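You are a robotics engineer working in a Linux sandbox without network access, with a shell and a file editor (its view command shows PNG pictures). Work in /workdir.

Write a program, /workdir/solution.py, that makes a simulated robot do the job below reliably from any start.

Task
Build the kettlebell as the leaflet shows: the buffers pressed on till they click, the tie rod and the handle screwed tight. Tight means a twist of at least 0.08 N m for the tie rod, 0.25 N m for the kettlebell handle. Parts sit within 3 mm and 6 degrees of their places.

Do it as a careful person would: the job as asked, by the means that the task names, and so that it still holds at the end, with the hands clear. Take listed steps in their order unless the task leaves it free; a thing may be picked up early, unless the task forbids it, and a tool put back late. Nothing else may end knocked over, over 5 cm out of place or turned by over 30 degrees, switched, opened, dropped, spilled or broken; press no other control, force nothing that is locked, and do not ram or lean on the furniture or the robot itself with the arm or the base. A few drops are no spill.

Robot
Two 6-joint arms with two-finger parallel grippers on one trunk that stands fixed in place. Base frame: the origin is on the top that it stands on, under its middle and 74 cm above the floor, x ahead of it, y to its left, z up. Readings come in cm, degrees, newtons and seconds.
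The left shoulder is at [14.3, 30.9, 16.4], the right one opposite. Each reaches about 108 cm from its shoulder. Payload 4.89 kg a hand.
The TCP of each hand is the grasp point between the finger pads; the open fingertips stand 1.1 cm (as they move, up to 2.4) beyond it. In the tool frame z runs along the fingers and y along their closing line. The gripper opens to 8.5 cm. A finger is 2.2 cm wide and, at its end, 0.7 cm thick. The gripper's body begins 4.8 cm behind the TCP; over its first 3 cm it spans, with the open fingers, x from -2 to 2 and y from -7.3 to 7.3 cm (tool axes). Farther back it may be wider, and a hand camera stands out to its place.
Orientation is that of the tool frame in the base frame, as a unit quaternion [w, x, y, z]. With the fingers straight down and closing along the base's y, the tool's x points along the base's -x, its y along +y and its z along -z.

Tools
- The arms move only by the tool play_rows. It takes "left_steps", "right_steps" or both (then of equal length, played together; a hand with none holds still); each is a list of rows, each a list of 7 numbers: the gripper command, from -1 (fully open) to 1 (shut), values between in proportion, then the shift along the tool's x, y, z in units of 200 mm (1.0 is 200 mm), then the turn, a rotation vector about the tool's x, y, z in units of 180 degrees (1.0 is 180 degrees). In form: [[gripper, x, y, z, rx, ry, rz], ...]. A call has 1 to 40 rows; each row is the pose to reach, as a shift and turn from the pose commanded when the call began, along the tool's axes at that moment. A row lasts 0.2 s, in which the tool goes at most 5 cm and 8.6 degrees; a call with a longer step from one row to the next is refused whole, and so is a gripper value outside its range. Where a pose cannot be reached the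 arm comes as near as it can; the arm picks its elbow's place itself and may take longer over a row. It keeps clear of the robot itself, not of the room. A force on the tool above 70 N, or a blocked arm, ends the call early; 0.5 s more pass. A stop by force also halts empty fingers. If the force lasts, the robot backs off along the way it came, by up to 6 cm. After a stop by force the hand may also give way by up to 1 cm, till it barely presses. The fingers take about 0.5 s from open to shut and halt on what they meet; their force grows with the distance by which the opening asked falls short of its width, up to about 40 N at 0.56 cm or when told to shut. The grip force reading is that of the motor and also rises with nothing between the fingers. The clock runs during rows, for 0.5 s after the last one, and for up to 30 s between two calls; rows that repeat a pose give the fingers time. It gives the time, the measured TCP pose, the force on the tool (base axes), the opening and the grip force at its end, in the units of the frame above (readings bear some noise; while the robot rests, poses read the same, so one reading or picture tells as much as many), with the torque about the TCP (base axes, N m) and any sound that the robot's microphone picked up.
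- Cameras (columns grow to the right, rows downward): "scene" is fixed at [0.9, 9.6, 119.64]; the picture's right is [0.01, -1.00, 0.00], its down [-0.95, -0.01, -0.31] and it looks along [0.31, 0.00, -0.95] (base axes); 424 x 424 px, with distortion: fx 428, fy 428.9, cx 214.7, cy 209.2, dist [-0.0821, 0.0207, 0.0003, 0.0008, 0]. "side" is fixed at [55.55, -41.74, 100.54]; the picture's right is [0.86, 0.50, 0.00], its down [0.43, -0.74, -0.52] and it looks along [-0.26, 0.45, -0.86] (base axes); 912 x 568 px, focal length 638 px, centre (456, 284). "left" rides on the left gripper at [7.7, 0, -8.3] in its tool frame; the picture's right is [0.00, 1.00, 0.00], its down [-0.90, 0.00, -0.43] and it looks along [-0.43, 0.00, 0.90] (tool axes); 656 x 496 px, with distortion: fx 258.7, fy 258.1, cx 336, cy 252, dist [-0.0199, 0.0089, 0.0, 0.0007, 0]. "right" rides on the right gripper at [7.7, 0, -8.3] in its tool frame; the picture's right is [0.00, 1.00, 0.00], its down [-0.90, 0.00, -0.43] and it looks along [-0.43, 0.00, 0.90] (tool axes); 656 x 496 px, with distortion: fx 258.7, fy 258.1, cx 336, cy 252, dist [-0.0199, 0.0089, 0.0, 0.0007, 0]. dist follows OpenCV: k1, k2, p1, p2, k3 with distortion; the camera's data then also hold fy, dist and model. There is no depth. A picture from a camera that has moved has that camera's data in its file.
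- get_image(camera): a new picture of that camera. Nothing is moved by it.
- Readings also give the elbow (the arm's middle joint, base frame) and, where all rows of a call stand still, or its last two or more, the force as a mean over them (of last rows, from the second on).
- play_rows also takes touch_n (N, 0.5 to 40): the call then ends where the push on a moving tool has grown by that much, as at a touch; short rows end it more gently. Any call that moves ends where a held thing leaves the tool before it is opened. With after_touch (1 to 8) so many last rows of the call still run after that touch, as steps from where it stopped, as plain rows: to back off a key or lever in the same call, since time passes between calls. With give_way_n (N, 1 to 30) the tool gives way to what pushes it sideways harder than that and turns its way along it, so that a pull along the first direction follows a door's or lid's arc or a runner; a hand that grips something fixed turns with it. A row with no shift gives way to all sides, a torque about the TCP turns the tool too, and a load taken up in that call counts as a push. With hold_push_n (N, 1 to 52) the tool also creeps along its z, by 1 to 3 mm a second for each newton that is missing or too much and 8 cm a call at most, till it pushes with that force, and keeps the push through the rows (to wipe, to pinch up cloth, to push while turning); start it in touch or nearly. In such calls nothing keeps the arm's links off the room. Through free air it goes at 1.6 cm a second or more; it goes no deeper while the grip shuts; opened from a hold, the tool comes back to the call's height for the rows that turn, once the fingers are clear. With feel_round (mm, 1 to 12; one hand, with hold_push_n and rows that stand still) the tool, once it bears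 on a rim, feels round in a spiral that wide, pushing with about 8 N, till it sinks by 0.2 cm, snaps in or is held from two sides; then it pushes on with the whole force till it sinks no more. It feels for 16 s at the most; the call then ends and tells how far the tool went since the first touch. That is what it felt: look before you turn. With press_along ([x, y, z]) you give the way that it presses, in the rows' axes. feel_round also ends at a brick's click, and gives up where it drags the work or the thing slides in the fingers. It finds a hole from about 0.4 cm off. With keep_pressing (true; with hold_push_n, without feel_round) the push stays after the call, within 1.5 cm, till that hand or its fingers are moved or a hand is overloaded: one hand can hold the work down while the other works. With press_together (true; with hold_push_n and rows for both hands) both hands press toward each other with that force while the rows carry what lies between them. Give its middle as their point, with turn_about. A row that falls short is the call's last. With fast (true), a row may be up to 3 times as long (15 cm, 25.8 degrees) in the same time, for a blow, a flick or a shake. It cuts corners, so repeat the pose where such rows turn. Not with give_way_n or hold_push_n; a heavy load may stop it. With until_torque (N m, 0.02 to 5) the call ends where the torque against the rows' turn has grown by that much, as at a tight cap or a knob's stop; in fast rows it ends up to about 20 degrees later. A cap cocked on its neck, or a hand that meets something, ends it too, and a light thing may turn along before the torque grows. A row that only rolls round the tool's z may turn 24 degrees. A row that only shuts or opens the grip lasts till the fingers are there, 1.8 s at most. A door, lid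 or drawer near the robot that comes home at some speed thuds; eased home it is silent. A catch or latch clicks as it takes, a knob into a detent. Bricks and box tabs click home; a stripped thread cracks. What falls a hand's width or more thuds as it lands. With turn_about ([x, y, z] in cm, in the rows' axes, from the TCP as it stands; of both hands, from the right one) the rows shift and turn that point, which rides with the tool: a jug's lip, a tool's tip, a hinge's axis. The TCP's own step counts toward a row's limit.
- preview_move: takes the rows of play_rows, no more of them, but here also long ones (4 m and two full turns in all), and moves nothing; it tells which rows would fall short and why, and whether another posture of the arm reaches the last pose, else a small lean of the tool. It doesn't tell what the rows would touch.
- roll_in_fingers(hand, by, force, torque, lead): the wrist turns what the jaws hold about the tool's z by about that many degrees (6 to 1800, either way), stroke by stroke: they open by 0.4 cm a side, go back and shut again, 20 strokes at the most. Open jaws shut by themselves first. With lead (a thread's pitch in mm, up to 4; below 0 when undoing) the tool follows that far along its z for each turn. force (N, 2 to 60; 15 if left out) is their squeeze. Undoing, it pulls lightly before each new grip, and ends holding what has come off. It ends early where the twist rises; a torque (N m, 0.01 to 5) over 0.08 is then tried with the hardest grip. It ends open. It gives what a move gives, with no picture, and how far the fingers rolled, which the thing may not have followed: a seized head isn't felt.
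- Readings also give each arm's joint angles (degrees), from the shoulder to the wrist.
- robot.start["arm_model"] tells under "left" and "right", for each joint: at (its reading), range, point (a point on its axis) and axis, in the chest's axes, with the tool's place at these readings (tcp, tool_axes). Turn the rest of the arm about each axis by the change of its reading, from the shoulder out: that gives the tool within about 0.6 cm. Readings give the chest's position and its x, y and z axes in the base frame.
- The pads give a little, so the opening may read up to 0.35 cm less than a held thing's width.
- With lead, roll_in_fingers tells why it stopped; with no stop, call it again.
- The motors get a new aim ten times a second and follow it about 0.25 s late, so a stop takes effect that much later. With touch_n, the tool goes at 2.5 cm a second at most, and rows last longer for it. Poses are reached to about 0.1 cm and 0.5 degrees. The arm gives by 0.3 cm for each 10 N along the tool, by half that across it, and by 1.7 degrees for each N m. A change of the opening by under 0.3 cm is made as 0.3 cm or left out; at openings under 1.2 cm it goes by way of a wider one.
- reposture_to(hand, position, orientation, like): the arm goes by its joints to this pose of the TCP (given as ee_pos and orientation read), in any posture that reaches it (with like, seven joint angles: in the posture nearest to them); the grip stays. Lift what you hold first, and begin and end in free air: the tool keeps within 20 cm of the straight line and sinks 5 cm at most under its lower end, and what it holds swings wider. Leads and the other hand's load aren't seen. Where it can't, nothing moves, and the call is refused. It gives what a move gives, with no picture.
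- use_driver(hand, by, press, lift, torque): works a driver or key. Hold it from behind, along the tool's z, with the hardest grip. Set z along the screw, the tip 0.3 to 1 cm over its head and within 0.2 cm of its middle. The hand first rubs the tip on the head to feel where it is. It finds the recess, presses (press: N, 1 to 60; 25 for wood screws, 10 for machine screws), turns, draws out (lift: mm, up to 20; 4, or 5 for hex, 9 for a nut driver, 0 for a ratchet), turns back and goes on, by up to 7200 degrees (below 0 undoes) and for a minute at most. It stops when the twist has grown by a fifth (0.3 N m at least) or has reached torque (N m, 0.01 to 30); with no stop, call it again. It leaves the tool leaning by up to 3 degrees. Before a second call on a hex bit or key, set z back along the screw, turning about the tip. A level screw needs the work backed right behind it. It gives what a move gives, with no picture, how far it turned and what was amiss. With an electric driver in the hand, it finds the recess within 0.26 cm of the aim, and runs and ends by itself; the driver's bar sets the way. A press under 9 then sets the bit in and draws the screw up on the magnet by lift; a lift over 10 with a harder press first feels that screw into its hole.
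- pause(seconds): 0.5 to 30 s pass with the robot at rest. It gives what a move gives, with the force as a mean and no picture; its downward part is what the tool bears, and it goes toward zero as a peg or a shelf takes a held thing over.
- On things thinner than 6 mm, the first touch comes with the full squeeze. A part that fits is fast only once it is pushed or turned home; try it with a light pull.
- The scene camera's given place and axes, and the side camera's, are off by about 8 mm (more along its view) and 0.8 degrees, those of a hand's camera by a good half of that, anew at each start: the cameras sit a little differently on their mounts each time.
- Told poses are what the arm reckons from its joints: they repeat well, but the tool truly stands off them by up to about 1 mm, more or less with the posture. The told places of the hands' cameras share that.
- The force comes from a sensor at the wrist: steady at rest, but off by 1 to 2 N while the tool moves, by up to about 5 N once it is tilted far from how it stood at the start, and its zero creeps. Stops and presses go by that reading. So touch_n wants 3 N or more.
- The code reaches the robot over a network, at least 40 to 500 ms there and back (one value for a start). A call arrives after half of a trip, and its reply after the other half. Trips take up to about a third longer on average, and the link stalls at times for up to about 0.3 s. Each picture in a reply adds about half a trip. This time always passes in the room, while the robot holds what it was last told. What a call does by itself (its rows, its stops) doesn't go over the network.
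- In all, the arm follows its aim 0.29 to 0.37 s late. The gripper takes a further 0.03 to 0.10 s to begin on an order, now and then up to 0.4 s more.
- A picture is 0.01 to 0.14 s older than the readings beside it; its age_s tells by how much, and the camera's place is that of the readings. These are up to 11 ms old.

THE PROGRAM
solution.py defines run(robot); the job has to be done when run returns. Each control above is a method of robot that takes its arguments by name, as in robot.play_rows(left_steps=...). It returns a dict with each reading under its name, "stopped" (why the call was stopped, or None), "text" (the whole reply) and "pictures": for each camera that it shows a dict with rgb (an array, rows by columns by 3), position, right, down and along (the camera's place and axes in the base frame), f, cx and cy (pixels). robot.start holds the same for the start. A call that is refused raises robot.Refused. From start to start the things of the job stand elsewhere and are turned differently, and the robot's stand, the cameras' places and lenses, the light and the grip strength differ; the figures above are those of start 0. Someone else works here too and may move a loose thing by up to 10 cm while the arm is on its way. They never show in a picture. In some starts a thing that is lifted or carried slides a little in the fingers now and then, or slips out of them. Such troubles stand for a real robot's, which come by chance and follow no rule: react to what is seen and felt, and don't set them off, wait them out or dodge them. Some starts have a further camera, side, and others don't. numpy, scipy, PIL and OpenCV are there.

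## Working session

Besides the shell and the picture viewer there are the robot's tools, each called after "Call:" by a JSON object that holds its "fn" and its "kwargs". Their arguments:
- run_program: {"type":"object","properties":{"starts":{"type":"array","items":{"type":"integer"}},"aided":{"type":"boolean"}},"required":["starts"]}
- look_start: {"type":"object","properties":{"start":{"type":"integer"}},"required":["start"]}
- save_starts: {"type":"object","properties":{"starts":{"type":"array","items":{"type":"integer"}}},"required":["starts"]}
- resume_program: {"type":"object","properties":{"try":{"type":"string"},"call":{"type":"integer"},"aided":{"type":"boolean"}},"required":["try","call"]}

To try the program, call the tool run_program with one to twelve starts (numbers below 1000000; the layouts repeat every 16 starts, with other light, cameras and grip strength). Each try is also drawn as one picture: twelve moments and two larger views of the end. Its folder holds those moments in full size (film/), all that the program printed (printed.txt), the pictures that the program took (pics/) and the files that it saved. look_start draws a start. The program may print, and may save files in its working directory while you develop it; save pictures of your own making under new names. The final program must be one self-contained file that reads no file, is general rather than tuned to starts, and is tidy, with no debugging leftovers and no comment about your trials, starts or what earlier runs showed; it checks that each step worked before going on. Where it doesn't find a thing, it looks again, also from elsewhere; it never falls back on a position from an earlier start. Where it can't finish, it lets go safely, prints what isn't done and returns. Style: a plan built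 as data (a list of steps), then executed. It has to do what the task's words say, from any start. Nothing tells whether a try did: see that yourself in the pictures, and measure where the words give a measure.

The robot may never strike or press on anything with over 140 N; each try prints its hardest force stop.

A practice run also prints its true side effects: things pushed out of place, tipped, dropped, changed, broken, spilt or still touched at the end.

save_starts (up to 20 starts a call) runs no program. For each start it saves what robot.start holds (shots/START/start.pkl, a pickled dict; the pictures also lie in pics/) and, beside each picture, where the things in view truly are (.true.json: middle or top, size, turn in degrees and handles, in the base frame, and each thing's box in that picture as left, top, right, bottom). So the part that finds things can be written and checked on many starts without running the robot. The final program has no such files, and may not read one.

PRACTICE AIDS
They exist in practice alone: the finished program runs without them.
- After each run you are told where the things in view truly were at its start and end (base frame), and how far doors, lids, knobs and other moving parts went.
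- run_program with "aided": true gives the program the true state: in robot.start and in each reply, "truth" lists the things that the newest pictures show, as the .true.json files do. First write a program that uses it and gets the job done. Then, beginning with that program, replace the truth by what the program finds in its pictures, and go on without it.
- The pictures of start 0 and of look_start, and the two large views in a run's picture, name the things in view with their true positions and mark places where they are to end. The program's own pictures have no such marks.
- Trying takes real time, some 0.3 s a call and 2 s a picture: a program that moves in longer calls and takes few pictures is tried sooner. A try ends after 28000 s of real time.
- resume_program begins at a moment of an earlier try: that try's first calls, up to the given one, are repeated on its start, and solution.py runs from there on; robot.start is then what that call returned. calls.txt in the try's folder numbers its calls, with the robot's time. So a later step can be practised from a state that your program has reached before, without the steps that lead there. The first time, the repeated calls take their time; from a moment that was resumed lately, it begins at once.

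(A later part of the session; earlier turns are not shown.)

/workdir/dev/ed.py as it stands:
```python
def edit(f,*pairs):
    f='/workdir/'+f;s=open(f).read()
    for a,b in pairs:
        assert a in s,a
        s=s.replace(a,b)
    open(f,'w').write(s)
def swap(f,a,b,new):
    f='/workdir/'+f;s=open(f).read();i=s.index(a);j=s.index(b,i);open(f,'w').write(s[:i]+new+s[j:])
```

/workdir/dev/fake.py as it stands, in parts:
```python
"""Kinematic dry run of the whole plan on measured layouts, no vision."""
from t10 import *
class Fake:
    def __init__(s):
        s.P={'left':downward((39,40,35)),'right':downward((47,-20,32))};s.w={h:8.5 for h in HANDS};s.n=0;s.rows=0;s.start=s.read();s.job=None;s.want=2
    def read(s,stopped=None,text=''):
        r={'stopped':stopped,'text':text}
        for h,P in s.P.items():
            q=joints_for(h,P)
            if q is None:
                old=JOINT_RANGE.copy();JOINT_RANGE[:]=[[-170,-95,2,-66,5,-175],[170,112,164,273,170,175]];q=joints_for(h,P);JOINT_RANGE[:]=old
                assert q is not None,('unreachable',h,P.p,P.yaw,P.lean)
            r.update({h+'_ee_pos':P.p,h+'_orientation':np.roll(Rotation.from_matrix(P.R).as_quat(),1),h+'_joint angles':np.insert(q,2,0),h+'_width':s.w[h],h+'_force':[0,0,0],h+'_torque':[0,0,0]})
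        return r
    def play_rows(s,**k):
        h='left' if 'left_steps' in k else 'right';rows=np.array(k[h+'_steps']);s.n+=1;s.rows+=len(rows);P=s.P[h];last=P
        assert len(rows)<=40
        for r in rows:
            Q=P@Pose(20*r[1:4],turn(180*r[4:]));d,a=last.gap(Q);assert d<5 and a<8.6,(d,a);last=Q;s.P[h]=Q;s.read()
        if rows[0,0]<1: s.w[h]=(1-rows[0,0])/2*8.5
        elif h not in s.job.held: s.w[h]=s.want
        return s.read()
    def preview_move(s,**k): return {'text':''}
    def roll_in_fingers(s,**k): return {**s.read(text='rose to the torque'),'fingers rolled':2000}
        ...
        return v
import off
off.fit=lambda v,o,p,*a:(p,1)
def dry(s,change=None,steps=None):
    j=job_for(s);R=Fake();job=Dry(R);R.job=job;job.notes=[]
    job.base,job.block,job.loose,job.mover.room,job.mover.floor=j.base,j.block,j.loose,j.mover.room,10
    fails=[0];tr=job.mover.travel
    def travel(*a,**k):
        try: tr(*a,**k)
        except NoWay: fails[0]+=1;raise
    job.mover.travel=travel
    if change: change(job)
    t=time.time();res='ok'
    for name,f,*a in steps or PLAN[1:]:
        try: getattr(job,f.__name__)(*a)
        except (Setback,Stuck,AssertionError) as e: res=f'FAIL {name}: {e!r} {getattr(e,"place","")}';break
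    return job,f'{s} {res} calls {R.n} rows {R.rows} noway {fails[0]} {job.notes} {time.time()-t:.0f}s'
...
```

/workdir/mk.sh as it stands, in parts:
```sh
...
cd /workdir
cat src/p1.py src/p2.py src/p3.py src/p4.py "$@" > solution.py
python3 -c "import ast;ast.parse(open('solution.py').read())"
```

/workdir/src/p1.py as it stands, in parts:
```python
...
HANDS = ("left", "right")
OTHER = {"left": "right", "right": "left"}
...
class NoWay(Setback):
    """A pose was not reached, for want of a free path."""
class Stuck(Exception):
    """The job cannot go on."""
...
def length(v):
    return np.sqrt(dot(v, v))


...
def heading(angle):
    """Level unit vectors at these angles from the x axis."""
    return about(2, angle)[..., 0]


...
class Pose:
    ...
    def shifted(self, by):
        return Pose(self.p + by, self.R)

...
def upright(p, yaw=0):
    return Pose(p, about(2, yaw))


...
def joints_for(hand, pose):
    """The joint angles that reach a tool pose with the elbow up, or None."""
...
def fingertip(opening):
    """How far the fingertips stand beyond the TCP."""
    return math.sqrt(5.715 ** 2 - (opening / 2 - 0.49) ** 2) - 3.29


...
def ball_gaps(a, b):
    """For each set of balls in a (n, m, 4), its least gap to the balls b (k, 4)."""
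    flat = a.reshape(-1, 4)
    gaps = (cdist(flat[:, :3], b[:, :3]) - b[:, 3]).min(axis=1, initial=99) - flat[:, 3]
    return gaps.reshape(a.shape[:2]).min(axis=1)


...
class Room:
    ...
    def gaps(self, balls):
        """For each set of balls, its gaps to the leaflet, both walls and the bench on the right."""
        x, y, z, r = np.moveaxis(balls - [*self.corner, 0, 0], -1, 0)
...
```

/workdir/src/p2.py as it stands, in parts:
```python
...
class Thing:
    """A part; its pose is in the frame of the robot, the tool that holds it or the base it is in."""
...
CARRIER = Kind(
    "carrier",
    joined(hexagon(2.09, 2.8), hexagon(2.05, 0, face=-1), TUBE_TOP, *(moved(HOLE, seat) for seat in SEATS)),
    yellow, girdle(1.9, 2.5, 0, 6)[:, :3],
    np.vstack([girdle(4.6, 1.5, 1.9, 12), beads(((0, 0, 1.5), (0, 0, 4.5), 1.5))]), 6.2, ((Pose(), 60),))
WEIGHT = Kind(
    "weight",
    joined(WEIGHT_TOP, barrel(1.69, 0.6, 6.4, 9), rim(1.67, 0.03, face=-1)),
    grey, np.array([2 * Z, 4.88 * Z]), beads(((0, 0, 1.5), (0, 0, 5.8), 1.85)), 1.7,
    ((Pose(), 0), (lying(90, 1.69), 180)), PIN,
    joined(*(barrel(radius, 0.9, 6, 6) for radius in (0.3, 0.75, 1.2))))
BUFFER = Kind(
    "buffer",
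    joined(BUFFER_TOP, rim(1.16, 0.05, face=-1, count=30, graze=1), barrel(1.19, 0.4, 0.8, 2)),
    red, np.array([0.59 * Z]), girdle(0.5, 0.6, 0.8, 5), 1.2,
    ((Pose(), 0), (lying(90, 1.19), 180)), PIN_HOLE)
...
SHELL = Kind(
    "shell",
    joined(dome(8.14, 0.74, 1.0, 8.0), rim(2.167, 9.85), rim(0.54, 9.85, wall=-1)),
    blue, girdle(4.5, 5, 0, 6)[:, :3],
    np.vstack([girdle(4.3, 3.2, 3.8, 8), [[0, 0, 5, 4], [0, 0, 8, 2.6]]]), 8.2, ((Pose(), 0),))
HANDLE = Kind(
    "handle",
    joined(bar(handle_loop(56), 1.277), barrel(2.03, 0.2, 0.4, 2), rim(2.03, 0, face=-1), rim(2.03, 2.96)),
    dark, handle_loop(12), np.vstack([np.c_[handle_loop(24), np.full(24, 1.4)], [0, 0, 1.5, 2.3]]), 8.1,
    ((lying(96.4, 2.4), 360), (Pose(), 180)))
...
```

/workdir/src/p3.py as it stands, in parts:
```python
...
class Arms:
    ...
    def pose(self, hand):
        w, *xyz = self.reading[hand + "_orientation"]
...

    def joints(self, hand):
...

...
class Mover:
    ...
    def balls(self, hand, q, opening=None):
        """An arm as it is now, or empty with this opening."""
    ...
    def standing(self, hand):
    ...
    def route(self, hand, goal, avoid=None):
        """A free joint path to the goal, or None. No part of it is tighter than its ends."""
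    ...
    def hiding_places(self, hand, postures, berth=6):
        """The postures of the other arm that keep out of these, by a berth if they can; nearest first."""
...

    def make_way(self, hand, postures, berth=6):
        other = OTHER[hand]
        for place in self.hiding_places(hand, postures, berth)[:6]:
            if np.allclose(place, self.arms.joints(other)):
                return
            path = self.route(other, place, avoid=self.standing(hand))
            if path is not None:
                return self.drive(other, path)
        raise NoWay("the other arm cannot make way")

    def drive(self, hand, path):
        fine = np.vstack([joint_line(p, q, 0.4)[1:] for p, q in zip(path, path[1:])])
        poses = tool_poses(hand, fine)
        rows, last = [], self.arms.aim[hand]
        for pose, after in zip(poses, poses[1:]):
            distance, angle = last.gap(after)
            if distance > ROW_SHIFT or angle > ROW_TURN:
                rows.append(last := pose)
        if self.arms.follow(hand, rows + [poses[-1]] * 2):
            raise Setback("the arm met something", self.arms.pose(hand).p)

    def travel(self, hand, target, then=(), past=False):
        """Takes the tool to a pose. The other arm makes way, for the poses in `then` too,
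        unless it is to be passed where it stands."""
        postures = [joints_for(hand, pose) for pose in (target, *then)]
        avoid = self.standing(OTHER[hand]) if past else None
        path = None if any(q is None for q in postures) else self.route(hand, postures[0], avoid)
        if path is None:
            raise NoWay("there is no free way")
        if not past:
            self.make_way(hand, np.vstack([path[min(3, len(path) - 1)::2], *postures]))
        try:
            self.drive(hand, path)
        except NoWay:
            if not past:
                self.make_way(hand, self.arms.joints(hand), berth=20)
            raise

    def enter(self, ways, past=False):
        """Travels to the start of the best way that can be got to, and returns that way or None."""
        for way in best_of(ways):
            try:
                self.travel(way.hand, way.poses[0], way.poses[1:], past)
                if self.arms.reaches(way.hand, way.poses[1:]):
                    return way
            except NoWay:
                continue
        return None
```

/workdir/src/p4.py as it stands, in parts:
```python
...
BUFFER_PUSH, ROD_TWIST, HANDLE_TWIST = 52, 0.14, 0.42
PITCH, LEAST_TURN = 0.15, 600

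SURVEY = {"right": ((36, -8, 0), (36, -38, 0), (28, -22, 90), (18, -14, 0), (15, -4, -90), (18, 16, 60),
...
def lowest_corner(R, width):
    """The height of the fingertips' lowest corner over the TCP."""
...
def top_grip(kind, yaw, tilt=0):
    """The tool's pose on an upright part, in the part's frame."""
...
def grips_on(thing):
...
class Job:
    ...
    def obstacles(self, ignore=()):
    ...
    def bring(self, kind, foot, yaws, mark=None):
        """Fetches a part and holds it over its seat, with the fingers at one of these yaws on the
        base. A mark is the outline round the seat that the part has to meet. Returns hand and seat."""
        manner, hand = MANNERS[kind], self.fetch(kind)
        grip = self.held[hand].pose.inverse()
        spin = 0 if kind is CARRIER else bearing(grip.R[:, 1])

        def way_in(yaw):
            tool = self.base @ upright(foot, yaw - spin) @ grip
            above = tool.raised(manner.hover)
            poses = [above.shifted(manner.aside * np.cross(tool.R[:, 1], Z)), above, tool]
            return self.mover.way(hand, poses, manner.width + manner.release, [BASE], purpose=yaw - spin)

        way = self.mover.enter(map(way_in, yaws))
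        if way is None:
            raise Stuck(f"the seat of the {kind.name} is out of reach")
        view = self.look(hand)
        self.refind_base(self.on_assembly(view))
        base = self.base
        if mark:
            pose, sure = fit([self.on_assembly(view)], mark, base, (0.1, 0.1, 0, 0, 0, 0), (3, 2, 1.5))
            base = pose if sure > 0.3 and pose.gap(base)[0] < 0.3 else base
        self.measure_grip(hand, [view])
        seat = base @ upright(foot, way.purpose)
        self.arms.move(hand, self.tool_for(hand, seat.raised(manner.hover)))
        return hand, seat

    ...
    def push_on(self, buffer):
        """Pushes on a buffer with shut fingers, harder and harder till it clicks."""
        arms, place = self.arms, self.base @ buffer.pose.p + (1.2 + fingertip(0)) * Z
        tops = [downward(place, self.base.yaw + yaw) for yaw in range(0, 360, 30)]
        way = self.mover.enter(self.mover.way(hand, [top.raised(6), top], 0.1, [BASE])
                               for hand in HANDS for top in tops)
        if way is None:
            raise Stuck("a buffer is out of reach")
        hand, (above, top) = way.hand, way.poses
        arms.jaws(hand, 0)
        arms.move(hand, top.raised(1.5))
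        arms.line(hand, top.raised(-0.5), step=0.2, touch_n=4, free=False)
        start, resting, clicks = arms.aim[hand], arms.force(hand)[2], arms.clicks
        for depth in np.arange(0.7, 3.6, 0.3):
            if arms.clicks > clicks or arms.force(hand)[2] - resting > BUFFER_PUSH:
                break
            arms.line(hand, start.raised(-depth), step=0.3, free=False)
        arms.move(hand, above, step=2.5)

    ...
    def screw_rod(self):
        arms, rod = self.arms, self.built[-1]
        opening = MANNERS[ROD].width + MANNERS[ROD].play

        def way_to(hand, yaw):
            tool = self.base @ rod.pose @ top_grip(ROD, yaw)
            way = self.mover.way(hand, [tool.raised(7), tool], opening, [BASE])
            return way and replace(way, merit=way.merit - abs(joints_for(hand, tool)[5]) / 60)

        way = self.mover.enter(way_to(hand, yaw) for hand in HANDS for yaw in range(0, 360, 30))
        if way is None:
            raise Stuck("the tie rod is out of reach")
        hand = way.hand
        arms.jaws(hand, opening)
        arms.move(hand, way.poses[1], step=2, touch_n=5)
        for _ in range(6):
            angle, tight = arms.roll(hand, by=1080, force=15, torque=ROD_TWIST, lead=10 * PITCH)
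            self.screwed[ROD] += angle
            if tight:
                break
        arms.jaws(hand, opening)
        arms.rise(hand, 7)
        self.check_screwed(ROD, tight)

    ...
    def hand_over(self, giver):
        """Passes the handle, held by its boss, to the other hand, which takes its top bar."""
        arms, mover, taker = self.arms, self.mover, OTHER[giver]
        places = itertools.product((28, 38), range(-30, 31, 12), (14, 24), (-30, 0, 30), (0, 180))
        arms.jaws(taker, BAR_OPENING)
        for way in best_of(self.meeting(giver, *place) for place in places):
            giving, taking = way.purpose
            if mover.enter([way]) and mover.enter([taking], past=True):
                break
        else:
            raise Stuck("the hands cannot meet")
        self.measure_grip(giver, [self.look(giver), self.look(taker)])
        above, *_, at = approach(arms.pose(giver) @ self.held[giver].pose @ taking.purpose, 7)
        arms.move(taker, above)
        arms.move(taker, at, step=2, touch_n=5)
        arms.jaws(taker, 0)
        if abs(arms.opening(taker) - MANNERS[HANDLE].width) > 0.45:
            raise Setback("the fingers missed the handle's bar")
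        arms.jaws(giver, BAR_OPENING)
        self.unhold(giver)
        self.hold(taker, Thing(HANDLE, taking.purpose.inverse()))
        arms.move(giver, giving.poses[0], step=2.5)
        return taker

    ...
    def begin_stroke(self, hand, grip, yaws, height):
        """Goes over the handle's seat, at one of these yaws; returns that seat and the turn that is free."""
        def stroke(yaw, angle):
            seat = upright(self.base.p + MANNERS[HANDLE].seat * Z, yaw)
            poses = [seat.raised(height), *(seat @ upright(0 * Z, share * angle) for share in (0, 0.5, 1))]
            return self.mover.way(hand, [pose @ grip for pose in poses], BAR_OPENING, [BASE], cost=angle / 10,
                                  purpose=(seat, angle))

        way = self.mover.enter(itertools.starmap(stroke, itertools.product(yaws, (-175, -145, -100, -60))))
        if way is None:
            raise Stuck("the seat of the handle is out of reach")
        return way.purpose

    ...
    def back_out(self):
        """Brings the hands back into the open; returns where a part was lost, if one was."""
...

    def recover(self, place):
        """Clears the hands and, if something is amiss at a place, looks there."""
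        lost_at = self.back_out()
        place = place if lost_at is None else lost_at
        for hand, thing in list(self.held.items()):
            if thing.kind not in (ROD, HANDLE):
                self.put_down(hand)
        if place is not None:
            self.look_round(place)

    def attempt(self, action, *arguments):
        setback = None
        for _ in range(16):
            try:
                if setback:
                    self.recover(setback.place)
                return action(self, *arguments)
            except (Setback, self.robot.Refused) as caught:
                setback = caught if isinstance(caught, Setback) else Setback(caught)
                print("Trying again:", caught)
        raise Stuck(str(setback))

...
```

```bash
cd /workdir/dev && sed -n 1,60p ../src/p1.py && cat > _e.py <<'E'
from ed import *
swap('src/p3.py','    def make_way(self','    def drive(self','''    def make_way(self, hand, postures, berth=6):
        """Gets the other arm clear of these postures; returns whether that could be done."""
        other = OTHER[hand]
        for place in self.hiding_places(hand, postures, berth)[:6]:
            if np.allclose(place, self.arms.joints(other)):
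                return True
            path = self.route(other, place, avoid=self.standing(hand))
            if path is not None:
                self.drive(other, path)
                return True
        return False

    def stand_off(self, hand):
        """Takes an arm well away from the other one."""
        self.make_way(OTHER[hand], self.arms.joints(OTHER[hand]), berth=20)

''')
swap('src/p3.py','    def travel(self','    def enter(self','''    def travel(self, hand, target, then=(), past=False):
        """Takes the tool to a pose. The other arm makes way, for the poses in `then` too.
        Where it can't, or is to be passed where it stands, the path goes round it."""
        postures = [joints_for(hand, pose) for pose in (target, *then)]
        path = None if any(q is None for q in postures) else self.route(hand, postures[0])
        if path is not None and (past or not self.make_way(hand, np.vstack([path[3::2], *postures]))):
            clear = past or self.make_way(hand, np.array(postures))
            path = self.route(hand, postures[0], self.standing(OTHER[hand])) if clear else None
        if path is None:
            raise NoWay("there is no free way")
        try:
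            self.drive(hand, path)
        except NoWay:
            if not past:
                self.stand_off(OTHER[hand])
            raise

''')
edit('src/p4.py',
('raise Stuck(f"the seat of the {kind.name} is out of reach")','raise NoWay(f"the seat of the {kind.name} is out of reach")'),
('raise Stuck("a buffer is out of reach")','raise NoWay("a buffer is out of reach")'),
('raise Stuck("the tie rod is out of reach")','raise NoWay("the tie rod is out of reach")'),
('raise Stuck("the hands cannot meet")','raise NoWay("the hands cannot meet")'),
('raise Stuck("the seat of the handle is out of reach")','raise NoWay("the seat of the handle is out of reach")'),
('''    def recover(self, place):
        """Clears the hands and, if something is amiss at a place, looks there."""
        lost_at = self.back_out()
        place = place if lost_at is None else lost_at
''','''    def recover(self, setback):
        """Clears the hands and, if something is amiss at a place, looks there."""
        lost_at = self.back_out()
        place = setback.place if lost_at is None else lost_at
        for hand in HANDS if isinstance(setback, NoWay) else ():
            self.mover.stand_off(hand)
'''),
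('self.recover(setback.place)','self.recover(setback)'))
E
python3 _e.py && python3 h1.py | tail -8
```

```text
"""Builds the kettlebell of the leaflet with two arms and their hand cameras.

Lengths are in cm, angles in degrees, forces in N and torques in N m; places
are in the robot's base frame. A part's own frame has its origin in the middle
of its foot and its z along its axis. The job itself is PLAN, at the end.
"""
import contextlib
import copy
import itertools
import math
import re
from dataclasses import dataclass, replace

import cv2
import numpy as np
from scipy import ndimage
from scipy.spatial.distance import cdist
from scipy.spatial.transform import Rotation

HANDS = ("left", "right")
OTHER = {"left": "right", "right": "left"}
X, Y, Z = np.eye(3)


class Setback(Exception):
    """An attempt failed in a way that allows another one; a place tells where to look again."""

    def __init__(self, reason, place=None):
        super().__init__(reason)
        self.place = place


class NoWay(Setback):
    """A pose was not reached, for want of a free path."""


class Stuck(Exception):
    """The job cannot go on."""


# ---------------------------------------------------------------- geometry

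def turn(vector):
    """The matrix of a rotation vector."""
    return Rotation.from_rotvec(np.radians(vector)).as_matrix()


def turn_vector(matrix):
    return np.degrees(Rotation.from_matrix(matrix).as_rotvec())


def about(axis, angles):
    """The matrices of turns about axis 0, 1 or 2, for any array of angles."""
    a = np.radians(angles)
    i, j = (axis + 1) % 3, (axis + 2) % 3
    m = np.zeros(np.shape(a) + (3, 3))
    m[..., axis, axis] = 1
    m[..., i, i] = m[..., j, j] = np.cos(a)
    m[..., j, i], m[..., i, j] = np.sin(a), -np.sin(a)
    return m
along [-1.  -3.6 -4.7 -5.5 -5.4 -3.1 -0.1  3.2  3.2]
1
along [3.2]
29
along [ 0.3 -0.7 -0.3  0.5  1.8  3.9  6.9 10.1 10.1]
1
along [10.1]
46
```

```bash
cd /workdir/dev && cat > _e.py <<'E'
from ed import *
edit('dev/fake.py',('''        try: getattr(job,f.__name__)(*a)
''','''        try:
            out=io.StringIO()
            with contextlib.redirect_stdout(out): job.attempt(getattr(Dry,f.__name__),*a)
            job.notes+=[l[14:] for l in out.getvalue().splitlines()]
'''),('from t10 import *','from t10 import *\nimport io'))
E
python3 _e.py; cat > rnd2.py <<'E'
"""Whole plan with a few things moved by up to 10 cm."""
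from fake import *
for seed in (range(int(sys.argv[1]),int(sys.argv[2])) if sys.argv[1]!='-' else map(int,sys.argv[2:])):
    rng=np.random.default_rng(seed);s=seed%16;info=[]
    def change(job):
        for kind in (HANDLE,SHELL,CARRIER,WEIGHT,BUFFER):
            if rng.random()<.4: continue
            T=[t for t in job.loose if t.kind is kind];t=T[rng.integers(len(T))];job.loose.remove(t)
            while 1:
                new=Thing(kind,upright(t.middle*[1,1,0]+rng.uniform(0,10)*heading(rng.uniform(0,360)),rng.uniform(-20,20))@t.pose.shifted(-t.middle*[1,1,0]))
                B=new.balls[None];p=new.middle
                if ball_gaps(B,np.vstack([job.obstacles(),*job.mover.fixed.values()]))[0]>.3 and job.mover.room.gaps(B).min()>0 and length((p-job.base.p)[:2])>8 and -6<p[0] and p[1]>-58: break
            job.loose.append(new);info.append(kind.name[0]+str(p[:2].round(0)))
    job,res=dry(s,change);print(seed,*info,res,flush=True)
E
(timeout 560 python3 rnd2.py 0 24 > f1.txt 2>&1 & timeout 560 python3 rnd2.py 24 48 > f2.txt 2>&1; wait; cat f1.txt f2.txt | sed "s/'relay \(weight\|buffer\) [0-9]*->lean0',\? \?//g" | cut -c1-260)
```

```text
0 h[ 16. -22.] s[ 41. -21.] w[28. 31.] b[16. -7.] 0 ok calls 354 rows 1745 noway 14 [] 22s
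1 h[ 28. -41.] s[ 44. -22.] c[40. 20.] w[13. 13.] b[ 7. 18.] 1 ok calls 337 rows 1709 noway 60 [] 46s
2 c[32. 16.] 2 ok calls 363 rows 1792 noway 7 ['relay shell 0->lean0', 'snug buffer', ] 24s
3 c[41. 16.] w[29. 28.] b[ 21. -11.] 3 ok calls 315 rows 1504 noway 1 [] 7s
4 h[ 40. -37.] s[ 35. -21.] c[33. 38.] w[46. 60.] b[45. -6.] 4 ok calls 326 rows 1538 noway 0 [] 13s
5 h[ 30. -45.] w[53. 33.] 5 ok calls 326 rows 1568 noway 3 [] 14s
6 h[ 21. -46.] s[ 34. -36.] c[33. 11.] b[ 1. 12.] 6 ok calls 371 rows 1862 noway 13 ['one watch'] 29s
7 h[ 37. -57.] c[26. 19.] w[11. 30.] b[40. -2.] 7 ok calls 328 rows 1546 noway 7 [] 16s
8 s[ 41. -28.] w[35. 30.] 8 ok calls 315 rows 1470 noway 1 [] 7s
9 h[ 42. -43.] s[ 41. -25.] b[ 38. -17.] 9 ok calls 334 rows 1610 noway 1 ['relay shell 0->lean0'] 14s
10 h[ 40. -51.] s[ 36. -30.] c[38. 10.] w[27. 18.] 10 ok calls 332 rows 1605 noway 1 [] 11s
11 s[ 50. -31.] c[29. 32.] w[30. 54.] 11 ok calls 315 rows 1541 noway 6 [] 10s
12 s[ 42. -28.] w[32. 37.] b[ 25. -23.] 12 ok calls 317 rows 1462 noway 1 [] 10s
13 h[ 26. -44.] c[39. 21.] w[36. 38.] 13 ok calls 346 rows 1664 noway 1 ['relay handle 90->lean96', 'one watch'] 15s
14 h[ 21. -55.] s[ 42. -35.] c[34. 11.] w[33. 43.] b[ 32. -33.] 14 ok calls 330 rows 1612 noway 2 ['relay handle 90->lean96', 'one watch'] 12s
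15 h[ 16. -12.] s[ 43. -26.] c[33. 35.] w[40. 50.] b[15.  1.] 15 ok calls 348 rows 1628 noway 8 [] 22s
16 h[ 17. -21.] s[ 36. -19.] w[43. 62.] b[37. -1.] 0 ok calls 365 rows 1792 noway 11 [] 26s
17 h[ 29. -43.] w[46. 57.] b[ 23. -32.] 1 ok calls 331 rows 1686 noway 9 [] 23s
18 s[ 35. -31.] c[27. 13.] 2 ok calls 360 rows 1774 noway 2 ['relay shell 0->lean0', 'snug buffer', ] 23s
19 h[ 33. -52.] s[ 44. -32.] c[33. 10.] w[  7. -10.] 3 ok calls 319 rows 1510 noway 6 [] 8s
20 s[ 33. -18.] b[ 12. -18.] 4 ok calls 317 rows 1580 noway 2 [] 8s
21 h[ 37. -50.] s[ 37. -34.] c[41. 28.] w[19.  6.] b[ 17. -32.] 5 ok calls 325 rows 1554 noway 2 [] 15s
22 w[16. 21.] 6 ok calls 353 rows 1693 noway 1 [] 21s
23 h[ 39. -53.] c[22. 22.] b[ 37. -18.] 7 ok calls 333 rows 1567 noway 34 [] 18s
Traceback (most recent call last):
  File "<string>", line 1895, in attempt
  File "<string>", line 1702, in press_buffer
  File "<string>", line 1661, in insert
  File "<string>", line 1608, in bring
  File "<string>", line 1600, in fetch
off.Setback: the buffer is out of reach

During handling of the above exception, another exception occurred:

Traceback (most recent call last):
  File "/workdir/dev/rnd2.py", line 14, in <module>
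    job,res=dry(s,change);print(seed,*info,res,flush=True)
            ~~~^^^^^^^^^^
  File "/workdir/dev/fake.py", line 70, in dry
    with contextlib.redirect_stdout(out): job.attempt(getattr(Dry,f.__name__),*a)
                                          ~~~~~~~~~~~^^^^^^^^^^^^^^^^^^^^^^^^^^^^
  File "<string>", line 1896, in attempt
AttributeError: 'Fake' object has no attribute 'Refused'
```

```bash
cd /workdir/dev && sed -i 's/^class Fake:/class Fake:\n    class Refused(Exception): pass/' fake.py && (timeout 560 python3 rnd2.py 24 44 > f1.txt 2>&1 & timeout 560 python3 rnd2.py 44 68 > f2.txt 2>&1; wait; cat f1.txt f2.txt | sed "s/'relay \(weight\|buffer\) [0-9]*->lean0',\? \?//g" | grep -v "ok calls.* \[\] " | cut -c1-260; cat f1.txt f2.txt | wc -l)
```

```text
24 s[ 44. -28.] c[43. 23.] w[17. -1.] b[ 7. -2.] 8 FAIL press buffer 6 on its weight: Stuck('the buffer is out of reach')  calls 278 rows 1615 noway 0 [] 248s
29 s[ 41. -20.] 13 ok calls 330 rows 1586 noway 1 ['one watch'] 13s
30 s[ 41. -31.] c[37. 19.] w[53. 19.] b[ 9. -2.] 14 ok calls 347 rows 1741 noway 2 ['relay handle 90->lean96', 'one watch'] 14s
34 s[ 31. -34.] c[36. 23.] w[43. 48.] 2 ok calls 352 rows 1740 noway 2 ['snug buffer', ] 15s
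44 c[54. 39.] 12 ok calls 339 rows 1606 noway 1 ['relay carrier 15->lean0', ] 15s
46 h[ 22. -51.] s[ 41. -31.] c[40. 12.] w[36. 44.] 14 ok calls 328 rows 1593 noway 2 ['relay handle 90->lean96', 'one watch'] 11s
47 h[ 13. -17.] s[ 45. -21.] c[40. 28.] w[38. 61.] b[49.  6.] 15 ok calls 361 rows 1791 noway 9 ['shove 6.5 12s', ] 37s
50 h[ 18. -54.] c[32. 16.] b[25.  8.] 2 ok calls 362 rows 1852 noway 6 ['relay shell 0->lean0', 'snug buffer', 'one watch'] 25s
61 s[ 40. -31.] c[37. 16.] w[51. 34.] b[24. -1.] 13 ok calls 344 rows 1691 noway 1 ['snug buffer', 'one watch'] 15s
62 h[ 29. -55.] s[ 42. -22.] 14 ok calls 340 rows 1665 noway 0 ['relay shell 0->lean0', ] 16s
63 h[ 24. -10.] 15 ok calls 332 rows 1544 noway 5 ['snug buffer', ] 15s
66 h[ 32. -48.] s[ 36. -28.] 2 ok calls 361 rows 1770 noway 1 ['relay shell 0->lean0', 'snug buffer', ] 22s
44
```

```bash
cd /workdir/dev && cat > _e.py <<'E'
from ed import *
edit('src/p4.py',('        for _ in range(16):\n            try:','        for _ in range(ATTEMPTS):\n            try:'),('PITCH, LEAST_TURN = 0.15, 600','PITCH, LEAST_TURN = 0.15, 600\nATTEMPTS = 16'))
edit('dev/fake.py',('import off\n','import off\noff.ATTEMPTS=2\n'))
E
python3 _e.py; (for m in b f r; do echo "== $m"; timeout 190 python3 rnd.py $m 0 32; done > f1.txt 2>&1 & for m in h w c; do echo "== $m"; timeout 190 python3 rnd.py $m 0 32; done > f2.txt 2>&1; wait; cat f1.txt f2.txt | awk '/==/{print prev; print; next} {prev=$1} /FAIL|shove|reach|Error|cannot/{print}' | cut -c1-240; tail -1 f2.txt)
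```

```text
== b
0 [17.3  0.6  1.2] 14.8 ax 16 0 FAIL press buffer 6 on its weight: Stuck('the buffer cannot be taken from above')  calls 174 rows 883 noway 0 ['relay buffer 90->lean90', 'relay buffer 45->lean90', 'relay buffer 45->lean90', 'relay buffer 45
1 [25.4 26.2  1.2] 25.5 ax 12 1 FAIL press buffer 3 on its weight: Stuck('the buffer cannot be taken from above')  calls 174 rows 904 noway 0 ['relay buffer 75->lean90', 'relay buffer 45->lean90', 'relay buffer 45->lean90', 'relay buffer 45
2 [ 20.5 -14.    1.2] 15.8 ax 81 2 FAIL press buffer 6 on its weight: Stuck('the buffer cannot be taken from above')  calls 174 rows 896 noway 8 ['relay buffer 60->lean90', 'relay buffer 45->lean90', 'relay buffer 45->lean90', 'relay buffer
3 [ 14.8 -22.7   1.2] 27.3 ax 88 3 FAIL press buffer 5 on its weight: Stuck('the buffer cannot be taken from above')  calls 173 rows 882 noway 0 ['relay buffer 60->lean90', 'relay buffer 45->lean90', 'relay buffer 45->lean90', 'relay buffer
4 [38.5 -1.7  1.2] 10.1 ax 47 4 FAIL press buffer 5 on its weight: Stuck('the buffer cannot be taken from above')  calls 171 rows 868 noway 0 ['snug buffer', 'relay buffer 135->lean90', 'relay buffer 45->lean90', 'relay buffer 45->lean90', 
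5 [29.9  8.1  1.2] 11.6 ax 5 5 FAIL press buffer 5 on its weight: Stuck('the buffer cannot be taken from above')  calls 172 rows 858 noway 0 ['relay buffer 105->lean90', 'relay buffer 45->lean90', 'relay buffer 45->lean90', 'relay buffer 45
6 [13.4  5.8  1.2] 20.6 ax 55 6 FAIL press buffer 3 on its weight: Stuck('the buffer cannot be taken from above')  calls 175 rows 944 noway 0 ['relay buffer 105->lean90', 'relay buffer 45->lean90', 'relay buffer 45->lean90', 'relay buffer 4
7 [ 20.3 -24.    1.2] 19.8 ax 20 7 FAIL press buffer 6 on its weight: Stuck('the buffer cannot be taken from above')  calls 174 rows 922 noway 0 ['relay buffer 75->lean90', 'relay buffer 45->lean90', 'relay buffer 45->lean90', 'relay buffer
8 [16.2 -2.6  1.2] 18.0 ax 62 8 FAIL press buffer 5 on its weight: Stuck('the buffer cannot be taken from above')  calls 172 rows 853 noway 0 ['relay buffer 60->lean90', 'relay buffer 45->lean90', 'relay buffer 45->lean90', 'relay buffer 45
9 [ 20.9 -27.8   1.2] 30.3 ax 76 9 FAIL press buffer 3 on its weight: Stuck('the buffer cannot be taken from above')  calls 175 rows 906 noway 2 ['relay buffer 90->lean90', 'relay buffer 45->lean90', 'relay buffer 45->lean90', 'relay buffer
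10 [ 31.1 -45.1   1.2] 41.9 ax 30 10 FAIL press buffer 5 on its weight: Stuck('the buffer cannot be taken from above')  calls 171 rows 851 noway 0 ['relay buffer 75->lean90', 'relay buffer 45->lean90', 'relay buffer 45->lean90', 'relay buff
10
== f
0 [17.3  0.6  0.6] 14.8 ax 16 0 FAIL press buffer 6 on its weight: Stuck('the buffer cannot be taken from above')  calls 172 rows 871 noway 0 ['relay buffer 135->lean90', 'relay buffer 45->lean90', 'relay buffer 45->lean90', 'relay buffer 4
1 [25.4 26.2  0.6] 25.5 ax 12 1 FAIL press buffer 3 on its weight: Stuck('the buffer cannot be taken from above')  calls 171 rows 880 noway 0 ['relay buffer 135->lean90', 'relay buffer 45->lean90', 'relay buffer 45->lean90', 'relay buffer 4
2 [ 20.5 -14.    0.6] 15.8 ax 81 2 FAIL press buffer 6 on its weight: Stuck('the buffer cannot be taken from above')  calls 176 rows 945 noway 15 ['relay buffer 135->lean90', 'relay buffer 75->lean90', 'relay buffer 45->lean90', 'relay buff
3 [ 14.8 -22.7   0.6] 27.3 ax 88 3 FAIL press buffer 5 on its weight: Stuck('the buffer cannot be taken from above')  calls 177 rows 926 noway 3 ['relay buffer 135->lean90', 'relay buffer 45->lean90', 'relay buffer 45->lean90', 'relay buffe
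4 [38.5 -1.7  0.6] 10.1 ax 47 4 FAIL press buffer 5 on its weight: Stuck('the buffer cannot be taken from above')  calls 171 rows 869 noway 0 ['snug buffer', 'relay buffer 135->lean90', 'relay buffer 45->lean90', 'relay buffer 45->lean90', 
5 [29.9  8.1  0.6] 11.6 ax 5 5 FAIL press buffer 5 on its weight: Stuck('the buffer cannot be taken from above')  calls 173 rows 888 noway 3 ['relay buffer 135->lean90', 'relay buffer 60->lean90', 'relay buffer 75->lean90', 'relay buffer 45
6 [13.4  5.8  0.6] 20.6 ax 55 6 FAIL press buffer 3 on its weight: Stuck('the buffer cannot be taken from above')  calls 173 rows 942 noway 0 ['relay buffer 135->lean90', 'relay buffer 45->lean90', 'relay buffer 45->lean90', 'relay buffer 4
7 [ 20.3 -24.    0.6] 19.8 ax 20 7 FAIL press buffer 6 on its weight: Stuck('the buffer cannot be taken from above')  calls 176 rows 950 noway 0 ['relay buffer 135->lean90', 'relay buffer 60->lean90', 'relay buffer 45->lean90', 'relay buffe
8 [16.2 -2.6  0.6] 18.0 ax 62 8 FAIL press buffer 5 on its weight: Stuck('the buffer cannot be taken from above')  calls 174 rows 908 noway 0 ['relay buffer 135->lean90', 'relay buffer 45->lean90', 'relay buffer 45->lean90', 'relay buffer 4
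9 [ 20.9 -27.8   0.6] 30.3 ax 76 9 FAIL press buffer 3 on its weight: Stuck('the buffer cannot be taken from above')  calls 172 rows 896 noway 0 ['relay buffer 135->lean90', 'relay buffer 45->lean90', 'relay buffer 45->lean90', 'relay buffe
9
== r
1 [32.7 -2.9  0.8] 8.7 ax 48 1 FAIL stand the tie rod in the carrier: Stuck('the tie rod is out of reach')  calls 14 rows 113 noway 0 ['shove 3.5 3s'] 14s
3 [ 31.  -14.5   0.8] 9.8 ax 73 3 FAIL stand the tie rod in the carrier: Stuck('the tie rod cannot be taken from above')  calls 179 rows 1172 noway 0 ['shove 3.5 3s', 'shove 3.5 3s', 'shove 3.5 3s', 'shove 3.5 3s', 'shove 3.5 3s', 'shove 3.
4 [37.4  0.   0.8] 8.6 ax 80 4 FAIL stand the tie rod in the carrier: Stuck('the tie rod cannot be taken from above')  calls 184 rows 1309 noway 0 ['shove 6.5 5s', 'shove 6.5 4s', 'shove 6.5 4s', 'shove 6.5 3s', 'shove 6.5 4s', 'shove 6.5 3
6 [ 18.6 -11.2   0.8] 11.5 ax 84 6 ok calls 24 rows 183 noway 0 ['shove 6.5 10s'] 10s
8 [31.2 -7.2  0.8] 8.4 ax 69 8 FAIL stand the tie rod in the carrier: Stuck('the tie rod cannot be taken from above')  calls 176 rows 1192 noway 0 ['shove 3.5 4s', 'shove 6.5 4s', 'shove 6.5 4s', 'shove 6.5 2s', 'shove 6.5 3s', 'shove 6.5 2
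8
== h
31
== w
31
== c
31 [39.9 28.8  2.5] 18.6 ax 76 15 ok calls 11 rows 49 noway 0 [] 0s
```

```bash
cd /workdir/dev && cat > b1.py <<'E'
from fake import *
t=Thing(BUFFER,upright(np.array([25,26,0.]),10)@BUFFER.rests[1][0])
for g in sorted(grips_on(t),key=lambda g:g.rank)[:10]:
    tool=g.pose
    print(g.rank,g.width,tool.p,round(tool.lean),'drop',round(0.2-tool.p[2]-lowest_corner(tool.R,2.3),2), 'lying tip',round(g.tool.p[2]+lowest_corner(g.tool.R,2.3),2))
print(fingertip(2.3),fingertip(4.5),fingertip(0))
print(top_grip(BUFFER,0,45).p,top_grip(BUFFER,0,0).p)
E
python3 b1.py; grep -n "press_buffer (5" runs/027_start38/log.txt ../runs/027_start38/log.txt 2>/dev/null; sed -n '/===== press_buffer (5/,/===== insert_rod/p' ../runs/027_start38/log.txt | grep -v "adjust" | cut -c1-170 | head -90
```

```text
45 2.3 [-0.     1.576  1.539] 135 drop 1.13 lying tip 0.3
45 2.3 [-0.     1.576  1.539] 135 drop 1.13 lying tip 0.3
60 2.3 [-0.     1.727  1.11 ] 120 drop 1.24 lying tip 0.3
60 2.3 [-0.     1.727  1.11 ] 120 drop 1.24 lying tip 0.3
75 2.3 [-0.     1.7    0.895] 105 drop 0.99 lying tip 0.3
75 2.3 [-0.     1.7    0.895] 105 drop 0.99 lying tip 0.3
90 2.3 [-0.     1.497  0.7  ] 90 drop 0.6 lying tip 0.3
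90 2.3 [-0.     1.497  0.7  ] 90 drop 0.6 lying tip 0.3
105 2.3 [0.    1.7   0.505] 75 drop 0.14 lying tip 0.3
105 2.3 [0.    1.7   0.505] 75 drop 0.14 lying tip 0.3
2.3867618410498777 2.1472442468588815 2.4039551280283202
[0.839 0.    2.736] [0.    0.    2.657]
../runs/027_start38/log.txt:969:===== press_buffer (5,) call 460
===== press_buffer (5,) call 460
> bring buffer [ 2.05 -3.55  9.3 ] [300, 480] f
  #461 t924 R 10r  [  8.17 -16.74  13.78] y43.0 l45.0 w0.0 F[-0.8  1.2  0. ] T[-0.12 -0.08  0.13]  
  > take right buffer<[ -0.95 -25.32   1.19] yaw 133.2 lean 90.0> rank 45 False
    #463 t926 R 2r  [  8.18 -16.73  13.78] y42.8 l45.0 w4.47 F[-0.9  1.2  0. ] T[-0.11 -0.09  0.14]  
    > refind right buffer<[ -0.95 -25.32   1.19] yaw 133.2 lean 90.0> rank 45
      #464 LOOK v92 right
      settle [0.03 0.02 0.  ] 0.81
      =  buffer<[ -0.91 -25.3    1.19] yaw 132.9 lean 90.0> (0.1s)
    #465 t928 R 2r  [  8.25 -16.72  13.76] y42.8 l45.0 w4.47 F[-0.6  0.8  0. ] T[-0.08 -0.05  0.08]  
    #466 t935 R 9r {'touch_n': 5} [  0.21 -24.2    2.81] y42.8 l45.0 w4.47 F[-0.3  0.7  0.8] T[ 0.01 -0.09  0.07]  
    > inspect right buffer<[ -0.91 -25.3    1.19] yaw 132.9 lean 90.0> rank 45
      #467 LOOK v93 right
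      settle [-0.04  0.01  0.  ] 0.52
    #468 t937 R 2r  [  0.22 -24.19   2.82] y43.0 l44.9 w1.99 F[-0.7  1.3  1. ] T[-0.05 -0.12  0.11]  
    #469 t939 R 8r  [  8.29 -16.75  13.77] y43.0 l45.0 w1.99 F[-0.7  0.4  0.5] T[-0.02 -0.11  0.09]  
  > put_down right []
    #470 t942 L 5r  [32.81 35.29 33.86] y174.3 l0.2 w1.47 F[0.8 0.3 0.1] T[-0.03  0.13 -0.01]  
    #471 t945 R 9r  [26.86 10.5  13.76] y30.1 l44.9 w1.99 F[-0.6  1.3  0.4] T[-0.1  -0.11  0.14]  
    #473 t948 R 6r {'touch_n': 8} [26.84 10.5   7.15] y30.2 l45.0 w0.0 F[-0.4  0.8  0.4] T[-0.05 -0.09  0.1 ] stopped in row 4 (right hand): the held thing left the tool;
    ! Setback the part slipped out of the fingers
  ! Setback the part slipped out of the fingers
> recover None
  #474 t950 R 2r  [26.84 10.5   7.13] y30.1 l44.9 w1.47 F[-0.7  0.7  0.3] T[-0.04 -0.11  0.1 ]  
  #475 t952 R 6r  [33.76 14.51 15.16] y30.1 l44.9 w1.47 F[-0.8  1.3 -0.3] T[-0.14 -0.08  0.15]  
  > look_round [26.84 10.5   7.15]
    > looks_at [26.84 10.5   7.15]
      #476 t954 L 8r  [45.99 28.42 59.83] y159.4 l0.2 w1.47 F[-0.1  0.  -0.1] T[-0.01 -0.01 -0.01]  
      #477 t958 R 17r  [27.16  8.58 27.98] y-79.9 l0.0 w1.47 F[ 0.  -0.3 -0.1] T[ 0.05 -0.02  0.01]  
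      #478 LOOK v94 right
      #479 t961 R 7r  [28.41  9.2  28.  ] y-40.1 l0.1 w1.47 F[-0.2 -0.4 -0.6] T[ 0.04 -0.05  0.  ]  
      #480 LOOK v95 right
      #481 t966 R 17r  [27.17 12.46 27.96] y80.2 l0.3 w1.47 F[-0.1 -0.6 -0.6] T[ 0.1  -0.06  0.02]  
      #482 LOOK v96 right
      = [v94, v95, v96]  (0.3s)
    > scan [v94, v95, v96] [12.84 -3.5 ] [40.84 24.5 ]
      search buffer [17.7  9.9]0.86 [17.3 10. ]0.32
      =  missing [] (0.1s)
    > scan [v94, v95, v96] [  0.84 -15.5 ] [52.84 36.5 ]
      =  missing [] (0.0s)
> bring buffer [ 2.05 -3.55  9.3 ] [300, 480] f
  #483 t968 R 5r  [17.63  9.95 13.71] y74.9 l0.2 w1.47 F[0.7 0.3 0.6] T[-0.04  0.08  0.02]  
  > take right buffer<[17.66  9.94  0.  ] yaw 0.0 lean 0.0> rank 0 False
    #485 t970 R 2r  [17.65  9.96 13.71] y75.0 l0.2 w4.47 F[0.5 0.5 0.2] T[-0.06  0.06  0.03]  
    > refind right buffer<[17.66  9.94  0.  ] yaw 0.0 lean 0.0> rank 0
      #486 LOOK v97 right
      settle [ 0.04 -0.01  0.  ] 0.81
      =  buffer<[17.7   9.93  0.  ] yaw 0.0 lean 0.0> (0.0s)
    #487 t971 R 2r  [17.65  9.96 13.71] y75.0 l0.2 w4.47 F[0.5 0.6 0.3] T[-0.08  0.05  0.03]  
    #488 t977 R 7r {'touch_n': 5} [17.74  9.9   2.64] y74.9 l0.2 w4.47 F[ 0.5 -0.2 -0.4] T[0.03 0.05 0.03]  
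    > inspect right buffer<[17.7   9.93  0.  ] yaw 0.0 lean 0.0> rank 0
      #489 LOOK v98 right
      settle [-0.01  0.    0.  ] 0.79
    #490 t978 R 2r  [17.73  9.91  2.67] y74.9 l0.2 w1.99 F[ 0.4  0.1 -0.1] T[0.03 0.05 0.03]  
    #491 t980 R 6r  [17.68  9.93 13.65] y74.9 l0.2 w1.99 F[-0.2  0.4 -0.5] T[-0.04 -0.03  0.  ]  
  #492 t983 R 6r  [25.9  -5.11 17.38] y59.4 l0.2 w1.99 F[ 0.3  0.3 -0.6] T[-0.03  0.04  0.03]  
  #494 LOOK v99 right
  > refind_base v99
    =  <[29.41 -7.21  0.  ] yaw -150.8 lean 0.0> (0.0s)
  > measure_grip right [v99]
    =  buffer<[-0.04 -0.01  2.69] yaw -105.1 lean 179.8> (0.1s)
  #495 t984 R 2r  [25.9  -5.1  17.51] y59.4 l0.3 w1.99 F[ 1.   0.3 -0.9] T[-0.02  0.14  0.02]  
  = [right, <[25.88 -5.07  9.3 ] yaw -15.7 lean 0.0>]  (0.4s)
> lower right <[25.88 -5.07  9.3 ] yaw -15.7 lean 0.0> 4 0.42
  #496 t987 R 4r {'touch_n': 8} [25.87 -5.1  13.24] y59.5 l0.3 w2.29 F[ 0.3  0.5 -0.7] T[-0.07  0.01  0.02]  
  #497 LOOK v100 right
  > measure_grip right [v100]
    =  buffer<[0.01 0.02 2.67] yaw -105.1 lean 179.5> (0.1s)
  #498 t989 R 2r  [25.94 -5.07 13.26] y59.3 l0.5 w2.31 F[ 0.   0.3 -0.1] T[-0.03 -0.04  0.02]  
  #499 t990 R 7r {'touch_n': 4} [25.96 -5.05 12.47] y59.5 l0.5 w2.31 F[ 0.3 -0.1  0. ] T[-0.02  0.06  0.02] stopped in row 4 (right hand): the force on the tool changed b
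  #500 t1008 R 2r {'hold_push_n': 8, 'feel_round': 4} [26.06 -5.08 12.17] y60.0 l0.3 w2.31 F[-2.8  0.1  7.5] T[0.   0.07 0.02]  
     TEXT right joints allow a turn about the tool's z of: [190.0, -150.0] | the right tool went since the first touch: [0.06, -0.02, 0.01]
  =  height 0.20 (0.2s)
> let_go right [ 2.05 -3.55  9.3 ]
  #501 t1010 R 2r  [26.04 -5.09 12.18] y60.0 l0.3 w3.4 F[ 0.2  0.2 -0.3] T[-0.05 -0.01  0.03]  
#502 t1011 R 4r  [26.03 -5.1  18.86] y59.5 l0.3 w3.4 F[ 0.4  0.  -0.5] T[-0.01  0.03  0.01]  
> push_on buffer<[ 2.05 -3.55  9.3 ] yaw 0.0 lean 0.0>
  #503 t1012 R 2r  [25.91 -5.15 18.82] y58.8 l0.1 w3.4 F[ 0.   0.2 -0.8] T[-0.04 -0.03  0.01]  
  #505 t1014 R 2r  [25.92 -5.15 18.83] y58.8 l0.1 w0.0 F[ 0.   0.2 -0.7] T[-0.05 -0.02  0.01]  
  #506 t1015 R 2r  [25.85 -5.11 14.3 ] y58.8 l0.1 w0.0 F[0.8 0.4 0.2] T[-0.05  0.09  0.04]  
  #507 t1018 R 11r {'touch_n': 4} [25.93 -5.09 13.  ] y58.8 l0.1 w0.0 F[0.4 0.2 0.7] T[0.01 0.01 0.02] stopped in row 9 (right hand): the force on the tool changed by as 
  #508 t1020 R 4r  [25.94 -5.06 12.97] y58.9 l0.3 w0.0 F[-0.2 -1.9 18. ] T[-0.06  0.06  0.03]  
  #509 t1021 R 3r  [25.96 -5.04 12.9 ] y58.9 l0.1 w0.0 F[-3.3 -3.6 24.6] T[-0.22  0.17  0.03]  ['heard: snap']
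  #510 t1022 R 4r  [25.88 -5.1  18.89] y58.8 l0.1 w0.0 F[-0.4  0.  -0.7] T[ 0.   -0.1   0.02]  
===== insert_rod () call 510
```

```bash
cd /workdir && python3 dev/dig.py 017 018 019 022 023 024 025 026 027 2>/dev/null | grep "! Setback the part slipped\|^##" | awk '/^##/{r=$2; n++; next} {print $1, r}' | sort | awk '{a[$1]=a[$1]" "$2; c[$1]++} END{for(k in a) print k, c[k], a[k]}'; ls runs | grep -c "01[789]\|02[2-7]"; python3 dev/dig.py 017 018 019 022 023 024 025 026 027 2>/dev/null | grep "! Setback\|! Stuck" | grep -v slipped | sed 's/ ([0-9])//; s/ |.*//' | sort | uniq -c | sort -rn
```

```text
insert_weight 20  022_start1 022_start1 022_start2 022_start6 025_start23 025_start23 025_start23 025_start28 025_start29 025_start30 026_start17 026_start17 026_start30 027_start32 027_start32 027_start32 027_start34 027_start34 027_start37 027_start38
press_buffer 2  027_start38 027_start38
insert_rod 1  022_start1
36
     20    g ! Setback there is no place to put the handle down
     11    insert_weight ! Setback the weight is not where it was
     11    insert_weight ! Setback no weight is in sight
      8    press_buffer ! Setback the fingers met something at the buffer
      8    press_buffer ! Setback the buffer does not go into its seat
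      7    survey ! Setback the left camera could not be gauged
      6    press_buffer ! Setback the fingers missed the buffer
      3    insert_weight ! Setback the weight lies otherwise than was thought
      2    press_buffer ! Setback the buffer is not where it was
      2    insert_weight ! Setback the weight lies the other way round
      2    insert_weight ! Setback the weight is the other way round
      2    insert_weight ! Setback the weight is out of reach
      2    insert_weight ! Setback the weight has moved a little
      2    insert_carrier ! Setback the fingers missed the carrier
      2    g ! Setback stopped in row 3 (left hand): the force on the tool passed its limit at 100 N (the reading
      2    close_shell ! Setback the shell is not where it was
      1    start_handle ! Stuck the hands cannot meet
      1    press_buffer ! Setback the buffer is not seen in the fingers
      1    insert_weight ! Setback the hand met something
      1    g ! Setback stopped in row 3 (left hand): the force on the tool passed its limit at 99 N (the readings
      1    g ! Setback stopped in row 3 (left hand): the force on the tool passed its limit at 95 N (the readings
      1    g ! Setback stopped in row 3 (left hand): the force on the tool passed its limit at 84 N (the readings
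      1    g ! Setback stopped in row 3 (left hand): the force on the tool passed its limit at 125 N (the reading
      1    g ! Setback stopped in row 3 (left hand): the force on the tool passed its limit at 110 N (the reading
      1    g ! Setback stopped in row 3 (left hand): the force on the tool passed its limit at 108 N (the reading
      1    g ! Setback stopped in row 2 (left hand): the force on the tool passed its limit at 72 N (the readings
      1    g ! Setback stopped in row 2 (left hand): the force on the tool passed its limit at 70 N (the readings
```

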